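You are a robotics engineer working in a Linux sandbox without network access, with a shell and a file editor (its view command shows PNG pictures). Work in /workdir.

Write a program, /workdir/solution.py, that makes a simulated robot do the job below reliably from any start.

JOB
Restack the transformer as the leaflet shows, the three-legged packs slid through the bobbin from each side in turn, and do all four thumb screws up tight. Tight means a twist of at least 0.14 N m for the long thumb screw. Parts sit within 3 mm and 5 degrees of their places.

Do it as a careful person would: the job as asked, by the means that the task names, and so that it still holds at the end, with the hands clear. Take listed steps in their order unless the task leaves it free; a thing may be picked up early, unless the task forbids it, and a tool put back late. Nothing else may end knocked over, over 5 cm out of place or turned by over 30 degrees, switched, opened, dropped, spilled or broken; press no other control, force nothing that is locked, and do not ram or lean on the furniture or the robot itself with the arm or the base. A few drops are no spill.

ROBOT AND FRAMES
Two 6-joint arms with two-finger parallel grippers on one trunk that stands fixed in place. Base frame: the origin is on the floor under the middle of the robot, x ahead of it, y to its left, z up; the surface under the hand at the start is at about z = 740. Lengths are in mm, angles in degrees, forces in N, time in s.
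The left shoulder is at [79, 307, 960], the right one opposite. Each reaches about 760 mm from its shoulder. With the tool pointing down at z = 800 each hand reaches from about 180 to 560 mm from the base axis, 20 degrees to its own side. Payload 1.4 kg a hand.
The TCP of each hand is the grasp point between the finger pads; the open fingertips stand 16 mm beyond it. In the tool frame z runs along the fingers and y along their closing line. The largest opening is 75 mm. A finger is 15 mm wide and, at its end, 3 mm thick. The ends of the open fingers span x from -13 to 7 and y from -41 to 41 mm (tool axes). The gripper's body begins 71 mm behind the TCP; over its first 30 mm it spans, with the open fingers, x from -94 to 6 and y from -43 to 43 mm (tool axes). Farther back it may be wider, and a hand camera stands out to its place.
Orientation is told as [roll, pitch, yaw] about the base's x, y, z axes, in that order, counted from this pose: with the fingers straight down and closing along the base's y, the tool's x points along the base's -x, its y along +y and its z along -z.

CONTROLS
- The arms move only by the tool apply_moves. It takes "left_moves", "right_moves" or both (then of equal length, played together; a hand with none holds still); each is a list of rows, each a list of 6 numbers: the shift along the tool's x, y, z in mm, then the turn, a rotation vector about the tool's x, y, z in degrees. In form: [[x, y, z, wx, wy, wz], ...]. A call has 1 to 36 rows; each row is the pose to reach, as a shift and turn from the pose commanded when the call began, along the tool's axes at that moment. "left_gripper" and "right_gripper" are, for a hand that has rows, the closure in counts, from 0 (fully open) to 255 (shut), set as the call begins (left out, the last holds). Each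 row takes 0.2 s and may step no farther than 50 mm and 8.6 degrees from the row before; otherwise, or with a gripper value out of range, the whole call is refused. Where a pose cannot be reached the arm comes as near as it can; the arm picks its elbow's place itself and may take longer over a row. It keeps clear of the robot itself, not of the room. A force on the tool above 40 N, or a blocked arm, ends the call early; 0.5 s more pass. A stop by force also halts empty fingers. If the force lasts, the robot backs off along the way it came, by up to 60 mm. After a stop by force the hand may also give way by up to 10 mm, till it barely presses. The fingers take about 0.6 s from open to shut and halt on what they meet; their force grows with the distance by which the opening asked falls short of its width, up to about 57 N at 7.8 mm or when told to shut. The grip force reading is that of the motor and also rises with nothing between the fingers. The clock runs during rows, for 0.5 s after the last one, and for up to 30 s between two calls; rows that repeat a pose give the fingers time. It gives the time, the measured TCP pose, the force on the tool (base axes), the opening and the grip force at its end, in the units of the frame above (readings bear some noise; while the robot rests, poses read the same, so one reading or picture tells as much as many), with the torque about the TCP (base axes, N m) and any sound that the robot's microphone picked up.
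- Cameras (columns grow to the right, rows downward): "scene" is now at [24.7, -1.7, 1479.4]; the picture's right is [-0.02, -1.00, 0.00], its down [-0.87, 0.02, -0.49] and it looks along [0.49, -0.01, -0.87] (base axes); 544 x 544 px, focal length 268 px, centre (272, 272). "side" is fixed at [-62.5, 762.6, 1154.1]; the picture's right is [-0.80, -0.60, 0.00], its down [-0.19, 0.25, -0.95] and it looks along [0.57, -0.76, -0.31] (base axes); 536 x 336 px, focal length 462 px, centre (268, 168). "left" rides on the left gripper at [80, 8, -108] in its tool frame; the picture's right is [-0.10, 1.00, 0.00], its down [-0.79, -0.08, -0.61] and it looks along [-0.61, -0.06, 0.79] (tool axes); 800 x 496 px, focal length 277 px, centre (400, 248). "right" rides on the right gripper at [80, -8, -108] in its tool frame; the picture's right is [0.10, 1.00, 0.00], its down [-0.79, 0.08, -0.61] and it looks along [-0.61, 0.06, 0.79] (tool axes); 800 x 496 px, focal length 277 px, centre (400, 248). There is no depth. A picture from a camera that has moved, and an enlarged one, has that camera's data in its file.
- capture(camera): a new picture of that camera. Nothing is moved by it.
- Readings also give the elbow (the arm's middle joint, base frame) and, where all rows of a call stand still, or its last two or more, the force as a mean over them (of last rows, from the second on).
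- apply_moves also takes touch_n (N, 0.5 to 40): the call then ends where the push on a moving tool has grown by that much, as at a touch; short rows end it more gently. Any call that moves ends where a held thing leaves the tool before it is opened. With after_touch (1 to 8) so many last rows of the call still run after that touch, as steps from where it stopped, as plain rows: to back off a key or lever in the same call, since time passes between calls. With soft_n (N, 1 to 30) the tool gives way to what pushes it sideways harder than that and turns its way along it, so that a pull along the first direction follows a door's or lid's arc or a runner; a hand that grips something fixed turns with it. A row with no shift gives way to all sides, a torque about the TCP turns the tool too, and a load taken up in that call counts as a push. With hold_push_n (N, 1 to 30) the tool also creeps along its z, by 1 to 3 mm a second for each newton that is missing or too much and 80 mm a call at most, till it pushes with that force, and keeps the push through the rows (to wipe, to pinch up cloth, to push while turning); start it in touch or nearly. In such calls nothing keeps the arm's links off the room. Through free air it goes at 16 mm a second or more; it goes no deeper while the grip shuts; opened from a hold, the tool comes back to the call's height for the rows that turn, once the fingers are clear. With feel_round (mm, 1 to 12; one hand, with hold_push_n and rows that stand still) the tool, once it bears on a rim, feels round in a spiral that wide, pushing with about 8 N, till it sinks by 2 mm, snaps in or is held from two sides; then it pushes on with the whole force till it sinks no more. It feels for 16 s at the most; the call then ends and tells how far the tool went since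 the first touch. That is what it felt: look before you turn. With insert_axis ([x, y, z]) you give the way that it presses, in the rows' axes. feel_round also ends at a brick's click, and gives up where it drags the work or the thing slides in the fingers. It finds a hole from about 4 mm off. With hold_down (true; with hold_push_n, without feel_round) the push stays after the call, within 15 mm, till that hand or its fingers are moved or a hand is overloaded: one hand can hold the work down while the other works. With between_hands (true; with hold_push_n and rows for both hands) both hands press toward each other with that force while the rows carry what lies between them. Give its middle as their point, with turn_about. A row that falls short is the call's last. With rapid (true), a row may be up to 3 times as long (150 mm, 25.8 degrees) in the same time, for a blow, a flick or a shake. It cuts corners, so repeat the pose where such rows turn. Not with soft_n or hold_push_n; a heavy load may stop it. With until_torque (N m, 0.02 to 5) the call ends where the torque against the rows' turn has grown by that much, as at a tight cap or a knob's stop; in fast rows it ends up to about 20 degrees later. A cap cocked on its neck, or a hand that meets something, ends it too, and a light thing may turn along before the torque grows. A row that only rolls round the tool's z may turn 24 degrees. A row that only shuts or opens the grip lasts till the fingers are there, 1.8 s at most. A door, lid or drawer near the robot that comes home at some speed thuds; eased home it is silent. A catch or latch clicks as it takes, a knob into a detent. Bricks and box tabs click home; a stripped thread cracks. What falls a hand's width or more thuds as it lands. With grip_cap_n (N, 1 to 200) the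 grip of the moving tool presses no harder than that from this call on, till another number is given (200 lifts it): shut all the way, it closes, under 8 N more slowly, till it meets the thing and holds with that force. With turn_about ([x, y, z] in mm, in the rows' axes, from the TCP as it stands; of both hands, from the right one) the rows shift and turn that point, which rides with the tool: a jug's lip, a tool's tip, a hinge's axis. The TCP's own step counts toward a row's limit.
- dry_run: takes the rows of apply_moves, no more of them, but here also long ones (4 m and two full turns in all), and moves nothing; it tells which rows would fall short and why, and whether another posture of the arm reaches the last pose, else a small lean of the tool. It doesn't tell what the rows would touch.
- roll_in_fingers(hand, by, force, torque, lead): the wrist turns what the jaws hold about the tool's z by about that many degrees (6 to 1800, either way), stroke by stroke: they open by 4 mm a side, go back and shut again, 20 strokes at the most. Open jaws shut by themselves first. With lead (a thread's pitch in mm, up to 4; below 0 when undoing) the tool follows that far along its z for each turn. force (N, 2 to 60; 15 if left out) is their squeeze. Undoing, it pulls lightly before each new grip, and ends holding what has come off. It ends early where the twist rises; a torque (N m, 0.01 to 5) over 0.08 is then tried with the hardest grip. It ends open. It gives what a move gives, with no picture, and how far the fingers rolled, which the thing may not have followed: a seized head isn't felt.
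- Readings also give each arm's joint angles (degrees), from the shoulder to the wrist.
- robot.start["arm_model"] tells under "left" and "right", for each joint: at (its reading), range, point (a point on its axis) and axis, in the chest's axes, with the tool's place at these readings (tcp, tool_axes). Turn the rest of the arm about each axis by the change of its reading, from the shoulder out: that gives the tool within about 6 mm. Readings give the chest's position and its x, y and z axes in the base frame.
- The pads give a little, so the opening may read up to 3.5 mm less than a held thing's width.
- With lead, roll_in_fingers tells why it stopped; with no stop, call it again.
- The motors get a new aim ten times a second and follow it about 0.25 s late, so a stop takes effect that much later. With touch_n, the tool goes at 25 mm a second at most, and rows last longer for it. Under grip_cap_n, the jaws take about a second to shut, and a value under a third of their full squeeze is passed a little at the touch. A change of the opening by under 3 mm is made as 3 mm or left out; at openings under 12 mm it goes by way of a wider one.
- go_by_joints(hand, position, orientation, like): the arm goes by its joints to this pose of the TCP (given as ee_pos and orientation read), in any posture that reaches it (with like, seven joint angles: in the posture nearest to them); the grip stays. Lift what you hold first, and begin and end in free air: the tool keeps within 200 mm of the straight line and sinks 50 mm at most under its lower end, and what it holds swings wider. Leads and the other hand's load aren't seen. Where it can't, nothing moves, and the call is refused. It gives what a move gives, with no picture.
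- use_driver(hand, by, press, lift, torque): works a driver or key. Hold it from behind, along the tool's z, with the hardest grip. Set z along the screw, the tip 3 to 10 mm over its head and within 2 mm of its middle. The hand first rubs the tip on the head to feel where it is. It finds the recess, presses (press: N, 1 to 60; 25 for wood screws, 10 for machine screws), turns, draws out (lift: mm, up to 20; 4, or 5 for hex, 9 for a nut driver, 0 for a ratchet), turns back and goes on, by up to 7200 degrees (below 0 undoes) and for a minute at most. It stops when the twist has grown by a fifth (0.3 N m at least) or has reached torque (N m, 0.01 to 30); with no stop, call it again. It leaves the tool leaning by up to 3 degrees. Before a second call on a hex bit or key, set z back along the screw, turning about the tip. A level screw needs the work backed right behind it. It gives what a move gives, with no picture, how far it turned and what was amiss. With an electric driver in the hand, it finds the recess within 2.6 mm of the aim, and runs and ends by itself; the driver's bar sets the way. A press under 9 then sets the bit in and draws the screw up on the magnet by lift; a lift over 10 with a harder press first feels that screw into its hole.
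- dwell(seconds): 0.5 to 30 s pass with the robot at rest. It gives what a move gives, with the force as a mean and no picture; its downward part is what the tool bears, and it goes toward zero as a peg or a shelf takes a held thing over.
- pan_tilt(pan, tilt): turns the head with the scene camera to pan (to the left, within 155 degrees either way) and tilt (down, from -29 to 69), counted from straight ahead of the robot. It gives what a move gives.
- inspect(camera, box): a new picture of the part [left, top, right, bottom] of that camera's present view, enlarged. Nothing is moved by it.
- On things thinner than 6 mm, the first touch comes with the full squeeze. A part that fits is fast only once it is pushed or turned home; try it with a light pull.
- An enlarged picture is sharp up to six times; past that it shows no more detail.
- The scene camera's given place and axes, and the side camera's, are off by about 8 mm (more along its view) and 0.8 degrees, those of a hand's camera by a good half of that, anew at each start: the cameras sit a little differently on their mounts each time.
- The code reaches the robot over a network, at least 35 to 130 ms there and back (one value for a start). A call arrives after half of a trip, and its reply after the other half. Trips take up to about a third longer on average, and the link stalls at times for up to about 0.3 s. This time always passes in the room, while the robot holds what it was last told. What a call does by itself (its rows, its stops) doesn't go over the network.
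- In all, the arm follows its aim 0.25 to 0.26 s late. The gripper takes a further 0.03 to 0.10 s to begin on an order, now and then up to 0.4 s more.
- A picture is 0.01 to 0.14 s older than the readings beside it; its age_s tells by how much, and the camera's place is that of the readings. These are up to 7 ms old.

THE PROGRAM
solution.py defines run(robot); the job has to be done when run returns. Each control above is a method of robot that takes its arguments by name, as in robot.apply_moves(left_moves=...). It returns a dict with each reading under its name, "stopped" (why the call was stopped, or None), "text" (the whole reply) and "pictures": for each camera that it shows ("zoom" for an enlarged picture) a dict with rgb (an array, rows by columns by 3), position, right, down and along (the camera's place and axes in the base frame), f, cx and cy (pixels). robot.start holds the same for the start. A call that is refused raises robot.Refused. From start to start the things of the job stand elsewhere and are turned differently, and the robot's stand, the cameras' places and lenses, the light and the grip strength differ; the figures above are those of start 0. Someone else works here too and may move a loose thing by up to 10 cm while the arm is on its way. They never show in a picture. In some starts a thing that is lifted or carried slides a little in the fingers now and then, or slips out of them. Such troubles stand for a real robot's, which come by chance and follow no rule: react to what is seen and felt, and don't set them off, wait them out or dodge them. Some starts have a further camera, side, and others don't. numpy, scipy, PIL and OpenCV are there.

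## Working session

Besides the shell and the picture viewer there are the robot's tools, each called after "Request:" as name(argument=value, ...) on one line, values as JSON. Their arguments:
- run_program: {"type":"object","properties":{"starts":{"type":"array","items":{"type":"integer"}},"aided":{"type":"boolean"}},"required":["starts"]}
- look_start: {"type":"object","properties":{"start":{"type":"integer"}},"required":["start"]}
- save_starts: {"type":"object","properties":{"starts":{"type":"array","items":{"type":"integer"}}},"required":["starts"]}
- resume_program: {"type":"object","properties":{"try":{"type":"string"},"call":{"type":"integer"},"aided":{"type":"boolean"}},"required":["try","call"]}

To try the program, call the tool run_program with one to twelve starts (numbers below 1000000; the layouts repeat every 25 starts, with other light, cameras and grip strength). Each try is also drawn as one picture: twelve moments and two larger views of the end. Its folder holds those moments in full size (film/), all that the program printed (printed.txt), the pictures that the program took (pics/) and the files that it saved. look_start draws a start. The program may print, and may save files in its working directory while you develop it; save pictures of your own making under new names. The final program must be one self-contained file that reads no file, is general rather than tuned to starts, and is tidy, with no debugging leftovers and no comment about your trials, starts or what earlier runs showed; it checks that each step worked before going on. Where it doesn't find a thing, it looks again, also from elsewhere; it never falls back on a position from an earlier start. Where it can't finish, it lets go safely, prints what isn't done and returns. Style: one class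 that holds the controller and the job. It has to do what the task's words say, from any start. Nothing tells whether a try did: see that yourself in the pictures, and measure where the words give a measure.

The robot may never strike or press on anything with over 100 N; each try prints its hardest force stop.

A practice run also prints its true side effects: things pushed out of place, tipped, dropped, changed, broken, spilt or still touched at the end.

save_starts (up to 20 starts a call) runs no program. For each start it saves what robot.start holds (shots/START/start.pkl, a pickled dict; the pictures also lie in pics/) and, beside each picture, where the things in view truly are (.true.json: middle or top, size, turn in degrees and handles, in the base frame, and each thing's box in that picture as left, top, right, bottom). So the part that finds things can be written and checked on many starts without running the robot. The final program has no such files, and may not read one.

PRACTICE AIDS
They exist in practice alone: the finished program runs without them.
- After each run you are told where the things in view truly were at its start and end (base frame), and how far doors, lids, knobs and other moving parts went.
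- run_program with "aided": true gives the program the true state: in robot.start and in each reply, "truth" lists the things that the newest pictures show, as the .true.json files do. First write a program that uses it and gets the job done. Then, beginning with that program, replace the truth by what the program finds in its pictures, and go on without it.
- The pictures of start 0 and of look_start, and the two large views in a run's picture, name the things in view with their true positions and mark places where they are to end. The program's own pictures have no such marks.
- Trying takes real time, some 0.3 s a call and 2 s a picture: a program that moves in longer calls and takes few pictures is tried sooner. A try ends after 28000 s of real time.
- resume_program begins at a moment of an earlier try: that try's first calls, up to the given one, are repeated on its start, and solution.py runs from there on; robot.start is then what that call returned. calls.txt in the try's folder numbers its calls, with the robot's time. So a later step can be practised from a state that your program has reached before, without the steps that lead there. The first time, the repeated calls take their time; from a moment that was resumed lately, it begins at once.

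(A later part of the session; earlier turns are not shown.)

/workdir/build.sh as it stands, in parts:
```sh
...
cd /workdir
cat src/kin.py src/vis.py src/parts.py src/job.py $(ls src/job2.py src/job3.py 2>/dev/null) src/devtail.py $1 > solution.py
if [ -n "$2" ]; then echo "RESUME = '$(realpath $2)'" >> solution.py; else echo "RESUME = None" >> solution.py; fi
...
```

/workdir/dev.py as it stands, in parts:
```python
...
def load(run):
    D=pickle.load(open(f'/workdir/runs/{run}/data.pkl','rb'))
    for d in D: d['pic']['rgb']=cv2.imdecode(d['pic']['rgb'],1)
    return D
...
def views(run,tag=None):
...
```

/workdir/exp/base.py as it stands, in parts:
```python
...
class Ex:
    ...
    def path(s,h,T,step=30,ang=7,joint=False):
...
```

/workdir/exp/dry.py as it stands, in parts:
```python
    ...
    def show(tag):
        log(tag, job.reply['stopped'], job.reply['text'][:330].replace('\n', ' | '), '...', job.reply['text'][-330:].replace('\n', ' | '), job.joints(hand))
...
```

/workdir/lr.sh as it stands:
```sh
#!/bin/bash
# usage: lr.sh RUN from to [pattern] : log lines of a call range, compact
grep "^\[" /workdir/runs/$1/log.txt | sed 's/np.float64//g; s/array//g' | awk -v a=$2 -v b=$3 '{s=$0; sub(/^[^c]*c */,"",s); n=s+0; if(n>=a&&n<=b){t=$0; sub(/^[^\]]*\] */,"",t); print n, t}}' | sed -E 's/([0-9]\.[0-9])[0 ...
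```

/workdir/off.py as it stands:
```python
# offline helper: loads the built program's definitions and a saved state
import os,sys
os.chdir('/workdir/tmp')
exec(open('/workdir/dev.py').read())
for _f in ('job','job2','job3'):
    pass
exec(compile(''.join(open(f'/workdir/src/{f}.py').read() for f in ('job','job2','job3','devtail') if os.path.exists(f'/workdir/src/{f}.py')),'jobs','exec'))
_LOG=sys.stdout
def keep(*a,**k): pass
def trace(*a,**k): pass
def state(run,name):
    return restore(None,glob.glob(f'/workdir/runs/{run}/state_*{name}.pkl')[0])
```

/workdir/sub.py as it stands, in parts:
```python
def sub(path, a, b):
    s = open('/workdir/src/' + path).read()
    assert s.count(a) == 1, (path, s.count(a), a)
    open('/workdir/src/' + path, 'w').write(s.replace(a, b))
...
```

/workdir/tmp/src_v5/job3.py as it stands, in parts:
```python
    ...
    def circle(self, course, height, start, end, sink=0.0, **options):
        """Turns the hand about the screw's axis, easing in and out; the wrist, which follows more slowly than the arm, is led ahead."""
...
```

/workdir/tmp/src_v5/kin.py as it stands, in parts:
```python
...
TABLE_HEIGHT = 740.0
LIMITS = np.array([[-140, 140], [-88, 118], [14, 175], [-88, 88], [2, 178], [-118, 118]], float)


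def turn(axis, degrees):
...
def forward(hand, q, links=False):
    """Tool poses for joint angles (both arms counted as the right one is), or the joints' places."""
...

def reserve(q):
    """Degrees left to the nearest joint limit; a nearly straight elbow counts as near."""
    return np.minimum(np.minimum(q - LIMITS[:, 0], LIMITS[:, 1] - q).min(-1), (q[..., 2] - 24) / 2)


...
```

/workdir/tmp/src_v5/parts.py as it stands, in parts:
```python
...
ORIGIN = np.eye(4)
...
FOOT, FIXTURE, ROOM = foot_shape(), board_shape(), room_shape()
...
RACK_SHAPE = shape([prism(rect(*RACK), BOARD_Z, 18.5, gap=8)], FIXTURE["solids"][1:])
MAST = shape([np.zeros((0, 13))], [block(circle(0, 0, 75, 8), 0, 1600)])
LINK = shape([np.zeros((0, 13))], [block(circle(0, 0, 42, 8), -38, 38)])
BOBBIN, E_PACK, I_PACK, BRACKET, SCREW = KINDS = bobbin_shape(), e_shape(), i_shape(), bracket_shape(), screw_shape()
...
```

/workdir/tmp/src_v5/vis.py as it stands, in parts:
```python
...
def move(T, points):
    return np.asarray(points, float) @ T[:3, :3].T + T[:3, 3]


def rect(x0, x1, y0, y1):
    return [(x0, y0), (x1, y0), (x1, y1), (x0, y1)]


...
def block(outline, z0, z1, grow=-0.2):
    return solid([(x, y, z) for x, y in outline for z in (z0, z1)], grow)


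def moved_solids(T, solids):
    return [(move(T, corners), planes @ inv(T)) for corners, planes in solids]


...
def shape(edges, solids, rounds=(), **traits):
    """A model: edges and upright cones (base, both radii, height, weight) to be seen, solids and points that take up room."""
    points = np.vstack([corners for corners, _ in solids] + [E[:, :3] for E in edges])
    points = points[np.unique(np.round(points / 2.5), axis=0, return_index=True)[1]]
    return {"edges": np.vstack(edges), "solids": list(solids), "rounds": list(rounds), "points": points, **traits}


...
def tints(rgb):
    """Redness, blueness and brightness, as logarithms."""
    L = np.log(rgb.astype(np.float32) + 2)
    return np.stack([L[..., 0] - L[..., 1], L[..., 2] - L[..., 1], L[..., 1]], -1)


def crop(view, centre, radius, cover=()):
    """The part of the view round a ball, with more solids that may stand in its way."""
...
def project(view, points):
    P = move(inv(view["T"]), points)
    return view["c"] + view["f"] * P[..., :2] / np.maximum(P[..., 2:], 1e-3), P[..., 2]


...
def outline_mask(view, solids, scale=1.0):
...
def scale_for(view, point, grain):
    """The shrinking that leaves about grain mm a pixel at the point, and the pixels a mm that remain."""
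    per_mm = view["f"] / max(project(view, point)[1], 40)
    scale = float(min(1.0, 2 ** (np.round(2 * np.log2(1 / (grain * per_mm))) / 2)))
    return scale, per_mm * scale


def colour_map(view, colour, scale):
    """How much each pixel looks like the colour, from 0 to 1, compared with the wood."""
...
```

View /workdir/tmp/a.png

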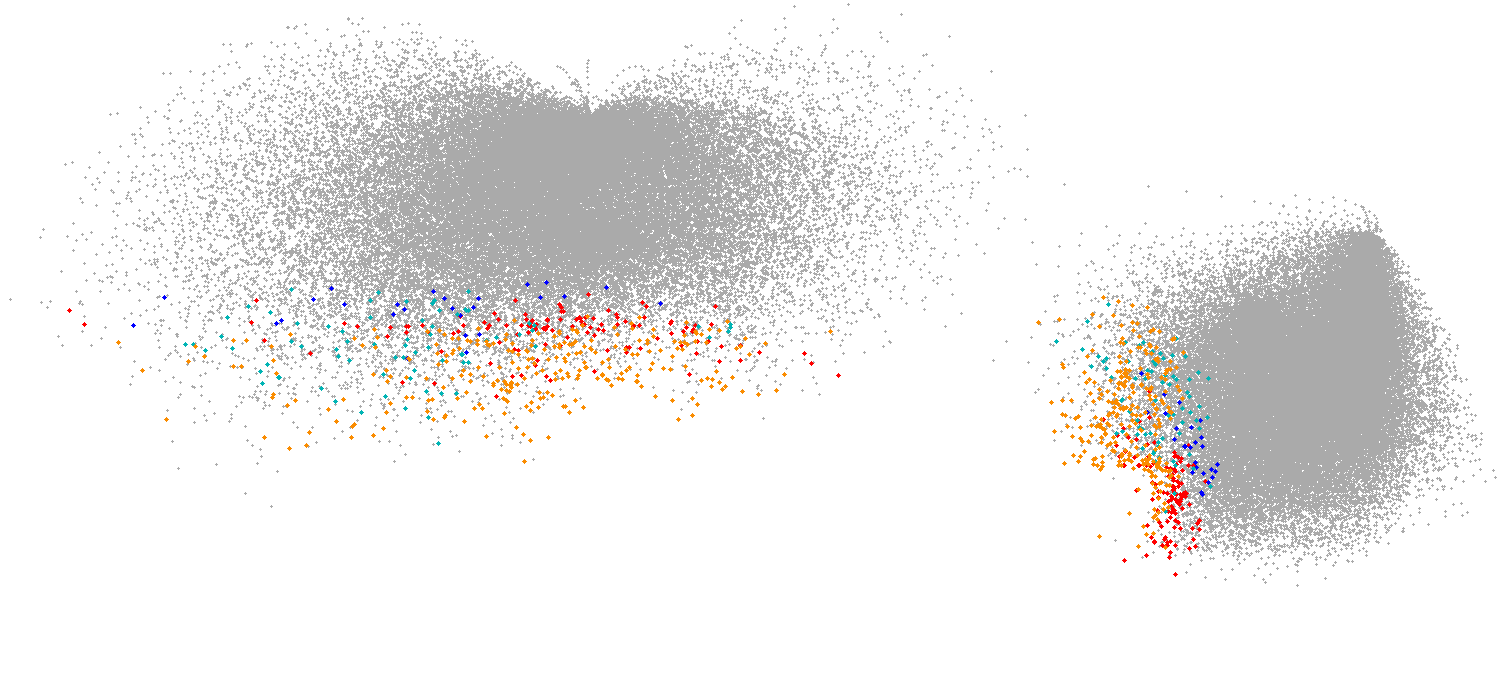

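```bash
cd /workdir && cat > t47.py <<'EOF'
import numpy as np
from scipy.optimize import minimize
d=np.load('/workdir/tmp/body.npz'); G,B=d['G'],d['B']
def parts(P,v):
    r=v[:6]; P=P[:,:6]
    box=np.linalg.norm(np.maximum(np.stack([P[...,0]-v[6],P[...,2]-v[7]],-1),0),axis=-1)+np.minimum(np.maximum(P[...,0]-v[6],P[...,2]-v[7]),0)
    rad=np.hypot(P[...,0]-60,P[...,1]+300)
    cyl=np.linalg.norm(np.maximum(np.stack([rad-v[8],P[...,2]-v[9]],-1),0),axis=-1)
    return (box-r).min(1),(cyl-r).min(1)
def margin(P,v): return np.minimum(*parts(P,v))
def loss(v):
    return np.logaddexp(0,-margin(G,v)/3).sum()+np.logaddexp(0,margin(B,v)/3).sum()+((v[:6]-[30,45,55,50,45,35])**2).sum()/400
v=np.array([30,45,55,50,45,35,160,830,60,1100.])
r=minimize(loss,v,method='Powell',options=dict(maxfev=3000));v=r.x
np.set_printoptions(precision=1,suppress=True)
print(v,r.fun)
mg,mb=margin(G,v),margin(B,v)
print((mg<0).sum(),(mg<-10).sum(),(mb>0).sum(),(mb>10).sum(),np.percentile(mb,[5,50,90,95,99,100]))
for i in np.argsort(-mb)[:12]: print(round(mb[i]),B[i,[0,4,5]].round().ravel())
EOF
python3 t47.py
```

```text
[  11.1   46.7   59.    34.2   28.1    7.   170.8  856.6   71.7 1098.4] 891.2869119637883
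134 43 151 36 [-24.6  -4.8   8.5  11.8  16.6  35.1]
35 [371. 159. 787. 234.  65. 832. 240. 190. 776.]
18 [282. -15. 874. 160.  12. 992. 263. -77. 992.]
17 [ 187. -315.  880.  293. -220.  976.  168. -269. 1004.]
17 [ 105. -210.  896.  145. -103. 1024.   43. -194. 1014.]
17 [ 200. -297.  855.  275. -307. 1009.  184. -391.  950.]
17 [349. 206. 800. 216. 112. 852. 221. 243. 813.]
16 [ 180. -264.  882.  264. -181. 1007.  153. -261. 1013.]
15 [ 200. -234.  816.  313. -170.  928.  219. -268.  944.]
15 [ 194. -321.  870.  276. -240.  997.  201. -355.  999.]
13 [198.  91. 895. 115. -40. 971. 233. -39. 901.]
13 [ 201. -251.  859.  288. -147.  964.  202. -250.  993.]
13 [ 198. -306.  864.  274. -223.  994.  219. -348.  990.]
```

```bash
cd /workdir && W=150 ./lr.sh 031_start11 329 386 | sed -E "s/\['.*//" | grep -v "work \|refit\|fixture" | head -60
```

```text
329 TRUTH []
329 placed bracket 0.4 141 [0.1 0.1 -0.3]
329 CHECKPOINT p12
329 options [(1.4)]
329 STEP bracket left 1.4 [16.7 385.3 -21.2 -17.0 -14.2 -117.6] [8. 40. 98. 29. 79. -51.] [-46. 46. 78. 29. 66. -39.]
333 look bracket 0.5 141 [-0.1 -0.7 0.7 3.6 0.2 6.0]
335 look bracket 0.5 130 [0.1 0.7 -1.5 3.4 -0.5 0.0]
336 at pick [-0.1 0.5 0.3 0.2 -0.0 -0.1]
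337 gripped 1.2 58.0
339 grip 0.5 98 [-7.0 -0.4 1.4 0.4 -16.8 0.6]
339 TROUBLE a pose is out of the left arm's reach 
342 grip 0.5 101 [0.7 0.2 1.8 0.7 3.4 -0.6]
344 grip 0.5 94 [-0.0 -0.0 -0.0 -0.1 -0.0 -0.2]
358 foot 0.5 317 [0.1 -0.0 0.0 -0.0 -0.0 -0.0]
358 options [(1.3)]
358 STEP bracket right 1.3 [-112.2 90.5 -21.8 1.9 0.3 150.5] [53. 51. 76. 48. 101. 79.] [33. 46. 72. 48. 97. 30.]
361 look bracket 0.6 159 [-0.1 -0.1 1.1 -0.4 -0.4 -0.8]
363 look bracket 0.6 150 [-2.0 0.8 -0.3 -0.3 0.7 0.2]
364 at pick [-0.1 -0.3 -0.0 0.1 -0.1 -0.2]
365 gripped 1.5 57.4
367 grip 0.5 109 [-1.0 -0.3 1.4 0.5 -1.0 -0.1]
369 grip 0.5 109 [0.1 0.0 -0.2 -0.0 -0.2 0.0]
371 grip 0.5 110 [0.1 0.0 -0.1 -0.0 0.1 -0.1]
371 at [-0.4 -0.2 0.0 -0.3 0.1 0.4] [0.4 0.4 0.1] []
373 grip 0.5 109 [-0.0 -0.0 0.0 0.0 -0.0 0. ]
373 at [0.8 -0.4 -0.0 -0.0 -0.1 0.2] [0.8 0.5 0.1] []
378 grip 0.5 89 [-0.0 -0.0 0.0 0. -0.0 0.0]
378 at [0.5 1.6 0.3 0.1 -0.0 -0.0] [0.5 1.6 0.3] []
380 grip 0.5 109 [0.0 0.0 -0.1 -0. 0.0 -0.0]
380 at [-0.2 -0.1 0.9 -0.0 0.0 0.0] [0.2 0.2 0.9] []
380 at [-0.2 -0.1 0.9 -0.0 0.0 0.0] [0.2 0.2 0.9] []
384 TRUTH []
384 placed bracket 0.5 149 [0.5 -0.2 -0.1]
384 CHECKPOINT p13
384 options [(5.8), (0.8)]
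384 STEP thumb screw right 0.8 [-20.6 -335.9 -12.4 62.8 63.3 -72.6] [-17. 39. 102. 36. 85. 70.] [27. 31. 138. -68. 73. -7.]
```

```bash
cd /workdir && cat sub.py && cat > tmp/e1.py <<'EOF'
import sys; sys.path.insert(0,'/workdir')
from sub import *
sub('src/kin.py','''def reserve(q):
    """Degrees left to the nearest joint limit; a nearly straight elbow counts as near."""
    return np.minimum(np.minimum(q - LIMITS[:, 0], LIMITS[:, 1] - q).min(-1), (q[..., 2] - 24) / 2)
''','''def trunk_gap(q):
    """How far the hand, as a few balls, is from the robot's trunk and from the arm's own base."""
    T = forward("right", q)
    x, y, z = np.moveaxis(T[..., None, :3, 3] + HAND_BALLS[:, :3] @ np.swapaxes(T[..., :3, :3], -1, -2), -1, 0)
    trunk = np.hypot(np.maximum(x - 171, 0), np.maximum(z - 857, 0))
    base = np.hypot(np.maximum(np.hypot(x - 60, y + 300) - 72, 0), np.maximum(z - 1100, 0))
    return (np.minimum(trunk, base) - HAND_BALLS[:, 3]).min(-1)


def reserve(q):
    """Degrees left to the nearest joint limit; a nearly straight elbow, or a hand near the trunk, counts as near."""
    limits = np.minimum(q - LIMITS[:, 0], LIMITS[:, 1] - q).min(-1)
    return np.minimum(limits, np.minimum((q[..., 2] - 24) / 2, trunk_gap(q) / 5))
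''')
sub('src/kin.py','''LIMITS = np.array([[-140, 140], [-88, 118], [14, 175], [-88, 88], [2, 178], [-118, 118]], float)
''','''LIMITS = np.array([[-140, 140], [-88, 118], [14, 175], [-88, 88], [2, 178], [-118, 118]], float)
HAND_BALLS = np.array([(0, 0, 0, 12), (-20, 0, -40, 47), (-44, 0, -80, 59), (-44, 0, -125, 36), (-44, 0, -166, 32), (80, 0, -108, 10)], float)
''')
sub('src/parts.py','block(circle(0, 0, 75, 8), 0, 1600)','block(circle(0, 0, 90, 8), 0, 1600)')
EOF
python3 tmp/e1.py && cat > t48.py <<'EOF'
from off import *
for q in ([38, 18, 165, -10, 121, -98], [38, 5, 165, -10, 121, -98], [72, 35, 118, 2, 137, 62],[20,1.6,152.7,8.5,90,0],[27,31,138,-68,73,-7],[32,26,139,-59,63,-12],[53,51,76,48,101,79]):
    q=np.array(q,float);print(q,forward('right',q)[:3,3],trunk_gap(q),reserve(q))
EOF
python3 t48.py
```

```text
def sub(path, a, b):
    s = open('/workdir/src/' + path).read()
    assert s.count(a) == 1, (path, s.count(a), a)
    open('/workdir/src/' + path, 'w').write(s.replace(a, b))
def between_marks(path, a, b, new):
    s = open('/workdir/src/' + path).read()
    i = s.index(a)
    j = s.index(b, i) if b else len(s)
    open('/workdir/src/' + path, 'w').write(s[:i] + new + s[j:])Traceback (most recent call last):
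  File "/workdir/tmp/e1.py", line 3, in <module>
    sub('src/kin.py','''def reserve(q):
    ~~~^^^^^^^^^^^^^^^^^^^^^^^^^^^^^^^^
        """Degrees left to the nearest joint limit; a nearly straight elbow counts as near."""
        ^^^^^^^^^^^^^^^^^^^^^^^^^^^^^^^^^^^^^^^^^^^^^^^^^^^^^^^^^^^^^^^^^^^^^^^^^^^^^^^^^^^^^^
    ...<13 lines>...
        return np.minimum(limits, np.minimum((q[..., 2] - 24) / 2, trunk_gap(q) / 5))
        ^^^^^^^^^^^^^^^^^^^^^^^^^^^^^^^^^^^^^^^^^^^^^^^^^^^^^^^^^^^^^^^^^^^^^^^^^^^^^
    ''')
    ^^^^
  File "/workdir/sub.py", line 2, in sub
    s = open('/workdir/src/' + path).read()
        ~~~~^^^^^^^^^^^^^^^^^^^^^^^^
FileNotFoundError: [Errno 2] No such file or directory: '/workdir/src/src/kin.py'
python3.13: can't open file '/workdir/t48.py': [Errno 2] No such file or directory
```

```bash
cd /workdir && sed -i "s#'src/#'#" tmp/e1.py && python3 tmp/e1.py; cat > t48.py <<'EOF'
from off import *
for q in ([38, 18, 165, -10, 121, -98], [38, 5, 165, -10, 121, -98], [72, 35, 118, 2, 137, 62],[20,1.6,152.7,8.5,90,0],[27,31,138,-68,73,-7],[32,26,139,-59,63,-12],[53,51,76,48,101,79]):
    q=np.array(q,float);print(q,forward('right',q)[:3,3],trunk_gap(q),reserve(q))
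EOF
python3 t48.py; cat dev.py | head -60
```

```text
[ 38.  18. 165. -10. 121. -98.] [ 276.31 -287.08  771.36] -11.266420703859666 -2.253284140771933
[ 38.   5. 165. -10. 121. -98.] [ 306.55 -263.46  811.83] 11.224925680043896 2.244985136008779
[ 72.  35. 118.   2. 137.  62.] [276.74  59.21 780.86] -10.0 -2.0
[ 20.    1.6 152.7   8.5  90.    0. ] [ 263.64 -225.88  786.59] -0.8983802922540463 -0.17967605845080925
[ 27.  31. 138. -68.  73.  -7.] [471.12 -41.71 869.61] 173.88816824869147 20.0
[ 32.  26. 139. -59.  63. -12.] [416.78   2.36 872.4 ] 162.41104341755386 29.0
[ 53.  51.  76.  48. 101.  79.] [334.32  81.76 781.33] 62.669582206775374 12.533916441355075
import sys,pickle,os,time,glob
for _f in ('kin','vis','parts','arm'):
    if os.path.exists(f'/workdir/src/{_f}.py'): exec(compile(open(f'/workdir/src/{_f}.py').read(),_f,'exec'))
from PIL import Image
np.set_printoptions(precision=2,suppress=True,linewidth=200)
def load(run):
    D=pickle.load(open(f'/workdir/runs/{run}/data.pkl','rb'))
    for d in D: d['pic']['rgb']=cv2.imdecode(d['pic']['rgb'],1)
    return D
def show(ims,cols=2,scale=1.0,out='/workdir/tmp/a.png'):
    ims=[cv2.resize(i,None,fx=scale,fy=scale,interpolation=cv2.INTER_AREA if scale<1 else cv2.INTER_CUBIC) for i in ims]
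    ims=[np.dstack([i]*3) if i.ndim==2 else i for i in ims]
    w=max(i.shape[1] for i in ims);h=max(i.shape[0] for i in ims)
    m=np.zeros((h*((len(ims)+cols-1)//cols),w*cols,3),np.uint8)
    for k,i in enumerate(ims): m[(k//cols)*h:(k//cols)*h+i.shape[0],(k%cols)*w:(k%cols)*w+i.shape[1]]=i
    Image.fromarray(m).save(out)
def draw(view,items,img=None,others=(),gain=1.0):
    img=(255*(view['rgb']/255.)**(1/gain)).astype(np.uint8) if img is None else img
    for k,(m,T) in enumerate(items):
        E=seen_edges(m,T,view)
        for u,v in project(view,move(T,E[:,:3]))[0]:
            cv2.circle(img,(int(u*16),int(v*16)),14,[(0,255,0),(255,0,255),(0,255,255),(255,0,0)][k%4],-1,cv2.LINE_AA,4)
    return img
def ortho(view,T,x,y,res=10,grid=0):
    u,v=np.meshgrid(np.arange(x[0],x[1],1/res),np.arange(y[1],y[0],-1/res))
    img=sample(view['rgb'],project(view,move(T,np.dstack([u,v,0*u])))[0])
    if grid:
        for a in np.arange(np.ceil(x[0]/grid)*grid,x[1],grid):
            for b in np.arange(np.ceil(y[0]/grid)*grid,y[1],grid):
                cv2.circle(img,(int(round((a-x[0])*res)),int(round((y[1]-b)*res))),2 if a==0 or b==0 else 1,(0,255,0) if a%10==0 and b%10==0 else (255,0,255),-1)
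    return img
def fit_shape(build,par,free,groups,spread,reaches=(1.2,0.8,0.5,0.3,0.3),others=()):
    """groups: list of [views,T]"""
    par=dict(par)
    for reach in reaches:
        M=build(**par); Ms=[build(**{**par,k:par[k]+1e-4}) for k in free]
        H=np.eye(len(free))*0.05; g=np.zeros(len(free)); ms=[]
        for G in groups:
            f=refine(M,G[1],G[0],spread,reaches=(reach,reach)); G[1]=T=f['T']; ms.append(f['match'])
            Js=[];ys=[];ws=[]
            for v in G[0]:
                E=seen_edges(M,T,v); Es=[seen_edges(m,T,v) for m in Ms]
                if not len(E) or any(len(e)!=len(E) for e in Es): continue
                P,uv,n,depth=edge_geometry(v,T,E); sc=v['f']/depth
                off,firm=edge_offsets(v,uv,n,max(reach*np.median(sc),1.5))
                lat=np.c_[n,-((uv-v['c'])*n).sum(1)/v['f']]@v['T'][:3,:3].T
                J=np.c_[lat,np.radians(np.cross(P-T[:3,3],lat)),np.array([np.clip(((move(T,e[:,:3])-P)*lat).sum(1)/1e-4,-3,3) for e in Es]).T]
                y=off/sc; Js.append(J);ys.append(y);ws.append(firm*E[:,12]/(1+(y/(0.5*reach))**2)**2)
            if not Js: continue
            J=np.vstack(Js);y=np.concatenate(ys);w=np.concatenate(ws)
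            A=J.T@(J*w[:,None]);b=J.T@(w*y);A[:6,:6]+=np.diag(0.1/np.array(spread)**2)
            K=A[6:,:6]@np.linalg.inv(A[:6,:6]); H+=A[6:,6:]-K@A[:6,6:]; g+=b[6:]-K@b[:6]
        d=np.linalg.solve(H,g)
        for k,x in zip(free,d): par[k]+=x
    print({k:round(float(par[k]),2) for k in free},'match',np.round(np.mean(ms),3))
    return par
def views(run,tag=None):
    out=[]
    with open(f'/workdir/runs/{run}/views.pkl','rb') as f:
        while True:
```

```bash
cd /workdir && sed -n 60,80p dev.py; cat tl.py; cat t12.py; for s in 0 2 3 5 9 10 11; do echo "== $s"; W=100 ./lr.sh 031_start$s 0 9999 "found" | awk '{printf "%s %s %s %s %s; ", $1,$3,$(NF-6),$(NF-5),$(NF-4)}' | cut -c1-700; echo; done
```

```text
        while True:
            try: d=pickle.load(f)
            except EOFError: break
            d['n']=len(out); out.append(d)
    out=[d for d in out if tag is None or d['tag'].startswith(tag)]
    for d in out: d['rgb']=cv2.imdecode(d['rgb'],1); d['cache']={}
    return out
import json,glob,sys,numpy as np
for n in sys.argv[1:]:
    T={}
    for f in glob.glob(f'/workdir/shots/{n}/pics/*.true.json'):
        for t in json.load(open(f))['things']: T[(t['name'],tuple(t['centre']))]=t
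    E=[t['centre'] for t in T.values() if 'core pack' in t['name']]
    F=np.array([min(e[0] for e in E)+95,(min(e[1] for e in E)+max(e[1] for e in E))/2,774])
    print(n,F[:2],len(E),'|',' '.join('%s(%d,%d,%d;t%s)'%(t['name'].split()[-1][:3],*(np.array(t['centre'])-F),t['tilt']) for t in sorted(T.values(),key=lambda t:t['name']) if any(w in t['name'] for w in ('screw','bracket','bobbin'))))
import sys
exec(open('/workdir/dev.py').read())
run=sys.argv[1]; calls=[int(a) for a in sys.argv[3:]]; tag=sys.argv[2]
V=[v for v in views(run,tag) if v['call'] in calls]
ims=[]
for v in V:
    v=dict(v); img=(255*(v['rgb']/255.)**(1/1.4)).astype(np.uint8)
    if os.environ.get('D','1')=='1':
        items=[(FOOT if any(t["kind"] in (1,2) for t in v["things"]) else STACK,ORIGIN)]+[(KINDS[t['kind']],t['T']) for t in v['things'] if np.linalg.norm(t['T'][:3,3]-(v['T'][:3,3]+170*v['T'][:3,2]))<160]
        for k,(m,T) in enumerate(items):
            o=[s for j,(m2,T2) in enumerate(items) if j!=k for s in moved_solids(T2,m2['solids'])]
            E=seen_edges(m,T,dict(v,cover=v['cover']+o))
            for a,b in project(v,move(T,E[:,:3]))[0]:
                cv2.circle(img,(int(a*16),int(b*16)),14,[(0,255,0),(255,0,255),(0,255,255),(255,0,0)][k%4],-1,cv2.LINE_AA,4)
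    cv2.putText(img,'%s %d'%(v['tag'],v['call']),(5,20),0,0.6,(255,255,0),2)
    ims.append(img)
show(ims,2,float(os.environ.get('S',1)))
== 0
15 bobbin 0.8 [-104.1 38.5; 15 three-legged 0.9 [-94.2 -166.1; 15 three-legged 0.8 [-95.0 165.8; 15 three-legged 0.8 [10.6 -165.9; 15 three-legged [11.1 166.2 -12.6; 15 straight 0.8 [10.9 255.7; 15 straight 0.8 [-93.9 256.1; 15 straight 0.7 [10.4 -255.5; 15 straight [-22.0 -65.4 -4.6; 15 bracket 0.8 [-2.1 -378.3; 15 bracket 0.7 [19.0 410.1; 15 thumb 0.6 [139.8 -126.6; 15 thumb 0.6 [124.3 -50.2; 15 thumb 0.5 [82.5 -226.7; 260 straight 0.8 [-94.5 -257.5; 514 thumb [96.8 -7.4 -13.0; 522 thumb 0.7 [138.7 -126.7; 522 thumb 0.6 [141.9 -163.7; 585 thumb 0.6 [120.0 -4.6; 695 thumb 0.6 [121.5 18.1; 743 thumb 0.6 [-92.8 -27.7; 759 bracket 0.5 [-109.0 -83.3; 

== 2
10 bobbin 0.7 [-89.1 85.3; 10 three-legged 0.9 [-94.2 -166.1; 10 three-legged 0.8 [-94.9 165.8; 10 three-legged 0.8 [10.1 -165.7; 10 three-legged 0.8 [10.7 166.1; 10 straight 0.8 [10.6 255.6; 10 straight 0.8 [-94.4 255.8; 10 straight 0.7 [10.4 -255.4; 10 straight 0.7 [-95.6 -255.0; 10 bracket 0.7 [-74.8 317.6; 10 bracket 0.7 [6.2 -406.4; 10 thumb 0.7 [40.9 -297.6; 10 thumb 0.7 [-22. -273.9; 10 thumb 0.6 [-155.4 -330.3; 10 thumb 0.6 [79.2 -265.8; 370 bracket 0.7 [16.5 -412.2; 

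== 3
11 bobbin 0.8 [-103.5 19.2; 11 three-legged 0.8 [-93.8 -166.3; 11 three-legged 0.8 [-95.2 165.6; 11 three-legged 0.8 [10.6 166.0; 11 three-legged 0.7 [9.8 -165.7; 11 straight 0.8 [10.7 255.7; 11 straight 0.7 [-95.9 -254.9; 11 straight 0.7 [10.3 -255.3; 11 straight 0.7 [-94.7 255.7; 11 bracket 0.7 [-10.6 -366.6; 11 bracket 0.7 [-95.2 353.8; 11 thumb 0.8 [-17.7 -201.9; 11 thumb [40.3 -321.3 -12.1; 11 thumb 0.6 [116.1 29.6; 11 thumb 0.5 [-113.9 167.3; 50 bobbin 0.7 [-121.4 103.0; 349 thumb 0.7 [161.9 -273.3; 372 three-legged [-20.6 -54.5 -2.4; 669 bracket 0.6 [34.2 -45.1; 669 thumb 0.5 [38.5 51.9; 674 bracket 0.6 [76.7 20.8; 683 thumb 0.5 [38.2 52.0; 718 thumb 0.5 [38.1 52.0; 728 bracket 0.4 [1

== 5
19 bobbin 0.7 [34.7 109.0; 19 three-legged 0.9 [-93.4 -166.; 19 three-legged 0.8 [-95.2 165.4; 19 three-legged 0.8 [9.4 -165.6; 19 three-legged 0.8 [10.2 165.7; 19 straight 0.8 [10.8 255.9; 19 straight 0.8 [9.8 -255.4; 19 straight 0.8 [-94.5 255.9; 19 straight 0.7 [-95.6 -255.1; 19 bracket 0.8 [-110.0 -374.7; 19 bracket 0.7 [-40.6 427.1; 19 thumb 0.6 [165.8 -310.9; 19 thumb 0.6 [161.4 -201.3; 19 thumb 0.6 [108.1 -316.5; 502 thumb 0.7 [157.9 -201.8; 

== 9
19 bobbin 1.0 [-102.0 2.9; 19 three-legged [10. -165.7 -11.2; 19 three-legged 0.8 [-94.2 -165.9; 19 three-legged 0.8 [10.9 166.4; 19 three-legged 0.8 [-94.3 166.6; 19 straight 0.8 [-94.5 255.8; 19 straight 0.8 [10.7 255.9; 19 straight 0.8 [9.8 -255.4; 19 straight 0.8 [-95.4 -255.2; 19 bracket 0.8 [-64.4 367.2; 19 bracket 0.7 [101.1 -389.0; 19 thumb 0.7 [-162.6 -219.8; 19 thumb 0.6 [-47.5 -324.7; 19 thumb 0.5 [34.1 22.3; 91 thumb 0.5 [177.9 235.6; 205 thumb 0.5 [178.1 235.8; 

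== 10
23 bobbin 0.8 [98.8 19.8; 23 three-legged 0.9 [-95.1 -165.7; 23 three-legged 0.8 [-95.2 165.8; 23 three-legged 0.8 [10.2 -165.9; 23 three-legged 0.8 [9.5 165.6; 23 straight 0.8 [-95.5 -255.1; 23 straight 0.8 [10.3 255.4; 23 straight 0.7 [10.7 -255.8; 23 straight 0.7 [-20.5 -64.2; 23 bracket 0.8 [-0.0 -359.4; 23 bracket 0.7 [-99.1 412.9; 23 thumb 0.6 [131.2 85.9; 23 thumb 0.6 [142.8 -322.8; 23 thumb 0.5 [76.4 -219.7; 

== 11
15 bobbin 0.8 [104.5 -22.3; 15 three-legged 0.8 [-94.8 -165.9; 15 three-legged 0.8 [-94.9 165.9; 15 three-legged 0.7 [10.3 -165.9; 15 three-legged 0.7 [10.7 166.0; 15 straight 0.8 [10.6 255.6; 15 straight 0.8 [-95.7 -255.1; 15 straight 0.7 [11.1 -255.8; 15 straight 0.7 [-94.3 255.9; 15 bracket 0.8 [102.7 -363.7; 15 bracket 0.6 [16.7 385.3; 15 thumb 0.6 [-181.6 -286.6; 15 thumb [-20.8 -335.7 -12.1; 15 thumb 0.6 [160.0 -157.0; 15 thumb 0.5 [84.4 -189.1; 
```

```bash
cd /workdir && cat > t49.py <<'EOF'
from off import *
ims=[]
for s in (0,9):
    v=views(f'031_start{s}','notice')[0]
    img=(255*(v['rgb']/255.)**(1/1.3)).astype(np.uint8)
    for t in v['things']:
        u=project(v,t['T'][:3,3])[0]; cv2.circle(img,(int(u[0]),int(u[1])),6,[(0,255,0),(255,0,255),(0,255,255),(255,255,0),(255,0,0)][t['kind']],2)
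    ims.append(img); print(img.shape)
show(ims,1,0.75)
EOF
python3 t49.py
```

```text
(1088, 2176, 3)
(1088, 2176, 3)
```

View /workdir/tmp/a.png

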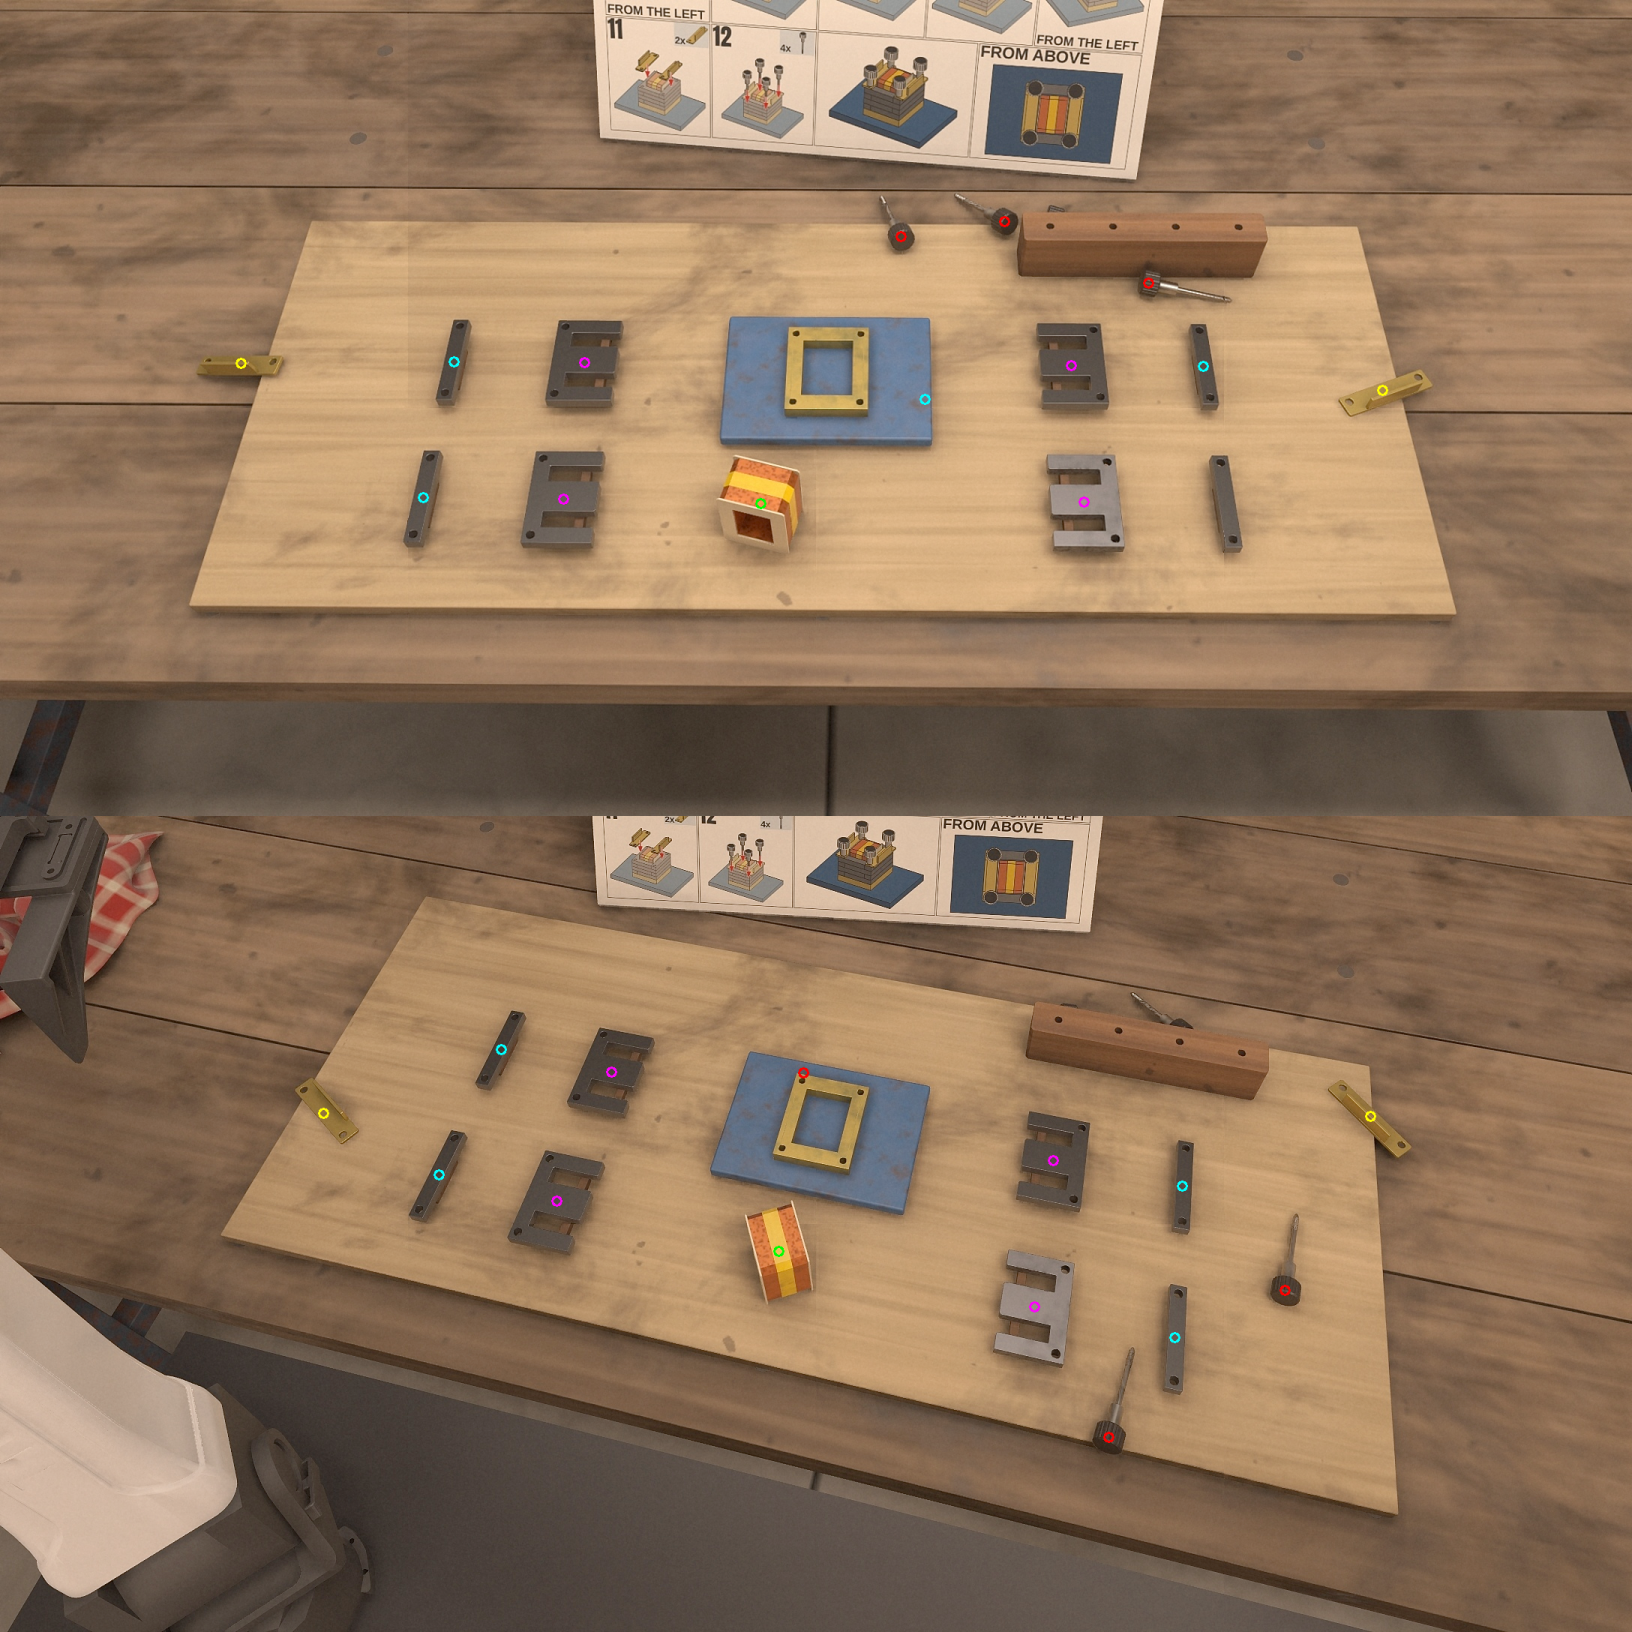

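```bash
cd /workdir && cat > t50.py <<'EOF'
from off import *
for s in (0,2,3,5,9,10,11):
    V=views(f'031_start{s}')
    v=[x for x in V if x['tag']=='notice'][0]
    def stat(v,solids,minus=()):
        m=outline_mask(v,solids)*(1-outline_mask(v,list(minus)+v['cover']))
        m=cv2.erode(m,np.ones((3,3),np.uint8))
        if m.sum()<30: return None
        t=tints(cv2.GaussianBlur(v['rgb'],(0,0),1.2))[m>0]-v['cast']
        return np.percentile(t[:,1]-t[:,0],[10,50,90])
    out=[stat(v,[FOOT['solids'][-1]],FOOT['solids'][:4])]
    st=[stat(v,[(c,None) for c in move(t['T'],KINDS[t['kind']]['painted'])]) for t in v['things'] if t['kind'] in (1,2,4) and np.abs(t['T'][:2,3]).max()>72]
    st=np.array([x for x in st if x is not None])
    L=[x for x in V if x['tag']=='look'][:16]
    hp=[stat(x,[FOOT['solids'][-1]],FOOT['solids'][:4]+[block(rect(-35,35,-35,35),0,34)]) for x in V if x['tag']=='work'][:60:4]
    hs=[stat(x,[(c,None) for c in move(t['T'],KINDS[t['kind']]['painted'])]) for x in L for t in x['things'] if t['kind'] in (1,2,4) and np.abs(t['T'][:2,3]).max()>72 and project(x,t['T'][:3,3])[1]>50]
    hs=np.array([x for x in hs if x is not None]);hp=np.array([x for x in hp if x is not None])
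    print(s,'plate',out[0],'steel med',st[:,1].min().round(2),st[:,1].max().round(2),'| hand plate',hp[:,1].min().round(2),hp[:,1].max().round(2),'steel',hs[:,1].min().round(2),hs[:,1].max().round(2))
EOF
python3 t50.py
```

```text
0 plate [0.81 0.98 1.06] steel med -0.0 0.42 | hand plate 0.92 1.13 steel 0.0 0.44
2 plate [0.82 0.99 1.07] steel med 0.17 0.43 | hand plate 0.82 1.07 steel -0.02 0.41
3 plate [0.8  0.96 1.04] steel med 0.03 0.41 | hand plate 0.79 1.04 steel -0.17 0.42
5 plate [0.8  0.94 1.02] steel med 0.09 0.42 | hand plate 0.61 1.1 steel -0.0 0.43
9 plate [0.83 0.99 1.06] steel med 0.03 0.43 | hand plate 1.02 1.02 steel -0.01 0.45
10 plate [0.81 0.96 1.04] steel med -0.04 0.42 | hand plate 0.75 1.13 steel -0.13 0.45
11 plate [0.81 0.96 1.05] steel med 0.17 0.4 | hand plate 0.92 1.13 steel -0.42 0.45
```

```bash
cd /workdir && cat > t51.py <<'EOF'
from off import *
import collections
def share(model,T,view):
    scale=scale_for(view,T[:3,3],0.6)[0]
    inside=outline_mask(view,[(c,None) for c in move(T,model['painted'])],scale)*(1-outline_mask(view,view['cover'],scale))
    return colour_map(view,model['colour'],scale)[inside>0].mean() if inside.sum()>10 else np.nan
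R=collections.defaultdict(list)
for s in (0,2,3,5,9,10,11):
    V=views(f'031_start{s}')
    for v in V:
        if v['tag'] not in ('notice','look'): continue
        tr=np.array([np.array(t['centre'])-v['foot'] for t in v['truth'] or []]) if v['truth'] else None
        for t in v['things']:
            if t['placed']: continue
            uv,d=project(v,t['T'][:3,3])
            if d<50 or not ((uv>20).all() and (uv<np.array(v['rgb'].shape[1::-1])-20).all()): continue
            k=KINDS[t['kind']]
            c=move(t['T'],(0,0,-27 if k is SCREW else 0))
            names=[x for x in v['truth'] if k['name'].split()[0][:5] in x['name'] or k['name'] in x['name']]
            ok=any(np.linalg.norm(np.array(x['centre'])-v['foot']-c)<12 for x in names)
            vv=crop(v,t['T'][:3,3],80,moved_solids(ORIGIN,RACK_SHAPE['solids']))
            R[k['name'],v['tag'],ok].append((share(k,t['T'],vv),s,v['call'],tuple(t['T'][:2,3].round())))
for key in sorted(R):
    a=sorted([x for x in R[key] if x[0]==x[0]])
    if not a: continue
    print(key,len(a),np.percentile([x[0] for x in a],[0,5,25,50,75,95,100]))
pickle.dump(dict(R),open('/workdir/tmp/R.pkl','wb'))
for key in sorted(R):
    if not key[2] and key[1]=='notice':
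        seen=set()
        for x in R[key]:
            if (x[1],x[3]) not in seen: seen.add((x[1],x[3])); print(key[0],round(x[0],2),x[1],x[2],[int(a) for a in x[3]],end='; ')
EOF
python3 t51.py 2>&1 | cut -c1-2500
```

```text
Traceback (most recent call last):
  File "/workdir/t51.py", line 12, in <module>
    tr=np.array([np.array(t['centre'])-v['foot'] for t in v['truth'] or []]) if v['truth'] else None
                 ~~~~~~~~~~~~~~~~~~~~~^~~~~~~~~~
TypeError: unsupported operand type(s) for -: 'float' and 'NoneType'
```

```bash
cd /workdir && python3 - <<'EOF'
s=open('t51.py').read()
s=s.replace("        tr=np.array([np.array(t['centre'])-v['foot'] for t in v['truth'] or []]) if v['truth'] else None\n","        v['foot']=np.array(FOOTS[s]+(774,)); v['truth']=v['truth'] or []\n")
s=s.replace("R=collections","FOOTS={0:(510,30),2:(510,30),3:(510,30),7:(510,80),11:(460,-20),1:(410,-70),10:(410,-70),4:(410,30),8:(410,30),6:(410,80),5:(410,130),9:(410,130)}\nR=collections")
open('t51.py','w').write(s)
EOF
python3 t51.py 2>&1 | cut -c1-2500
```

```text
('bobbin', 'look', True) 14 [0.42 0.47 0.82 0.83 0.83 0.84 0.84]
('bobbin', 'notice', True) 8 [0.6  0.6  0.62 0.64 0.69 0.8  0.82]
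('bracket', 'look', False) 1 [0.76 0.76 0.76 0.76 0.76 0.76 0.76]
('bracket', 'look', True) 35 [0.78 0.83 0.9  0.91 0.94 0.97 0.97]
('bracket', 'notice', False) 4 [0.65 0.67 0.75 0.81 0.87 0.94 0.95]
('bracket', 'notice', True) 65 [0.65 0.87 0.93 0.95 0.96 0.97 0.98]
('straight pack', 'look', False) 14 [0.02 0.03 0.1  0.11 0.19 0.22 0.23]
('straight pack', 'look', True) 93 [0.62 0.75 0.84 0.89 0.92 0.94 0.95]
('straight pack', 'notice', False) 10 [0.16 0.16 0.16 0.19 0.2  0.23 0.23]
('straight pack', 'notice', True) 71 [0.18 0.64 0.67 0.7  0.72 0.76 0.78]
('three-legged pack', 'look', False) 1 [0.44 0.44 0.44 0.44 0.44 0.44 0.44]
('three-legged pack', 'look', True) 67 [0.41 0.56 0.81 0.89 0.92 0.94 0.94]
('three-legged pack', 'notice', True) 84 [0.7  0.79 0.81 0.81 0.85 0.88 0.92]
('thumb screw', 'look', False) 26 [0.   0.1  0.66 0.72 0.77 0.79 0.82]
('thumb screw', 'look', True) 97 [0.04 0.35 0.67 0.83 0.93 0.96 1.  ]
('thumb screw', 'notice', False) 29 [0.13 0.13 0.14 0.84 0.9  0.91 0.93]
('thumb screw', 'notice', True) 144 [0.24 0.35 0.53 0.63 0.72 0.76 0.91]
bracket 0.84 3 669 [34, -45]; bracket 0.95 3 674 [77, 21]; bracket 0.79 3 728 [14, -45]; bracket 0.65 3 732 [-12, 78]; straight pack 0.22 0 15 [-22, -65]; straight pack 0.23 10 23 [-21, -64]; straight pack 0.16 10 264 [-18, -73]; straight pack 0.16 10 276 [-14, -72]; straight pack 0.16 10 288 [-20, -72]; straight pack 0.2 10 300 [-16, -64]; straight pack 0.2 10 312 [-17, -64]; straight pack 0.2 10 324 [-8, -64]; straight pack 0.17 10 336 [-9, -72]; thumb screw 0.75 0 514 [97, -7]; thumb screw 0.69 0 585 [120, -5]; thumb screw 0.67 0 695 [122, 18]; thumb screw 0.89 3 11 [-114, 167]; thumb screw 0.86 3 669 [39, 52]; thumb screw 0.83 3 683 [38, 52]; thumb screw 0.16 9 19 [34, 22]; thumb screw 0.9 9 91 [178, 236]; 
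```

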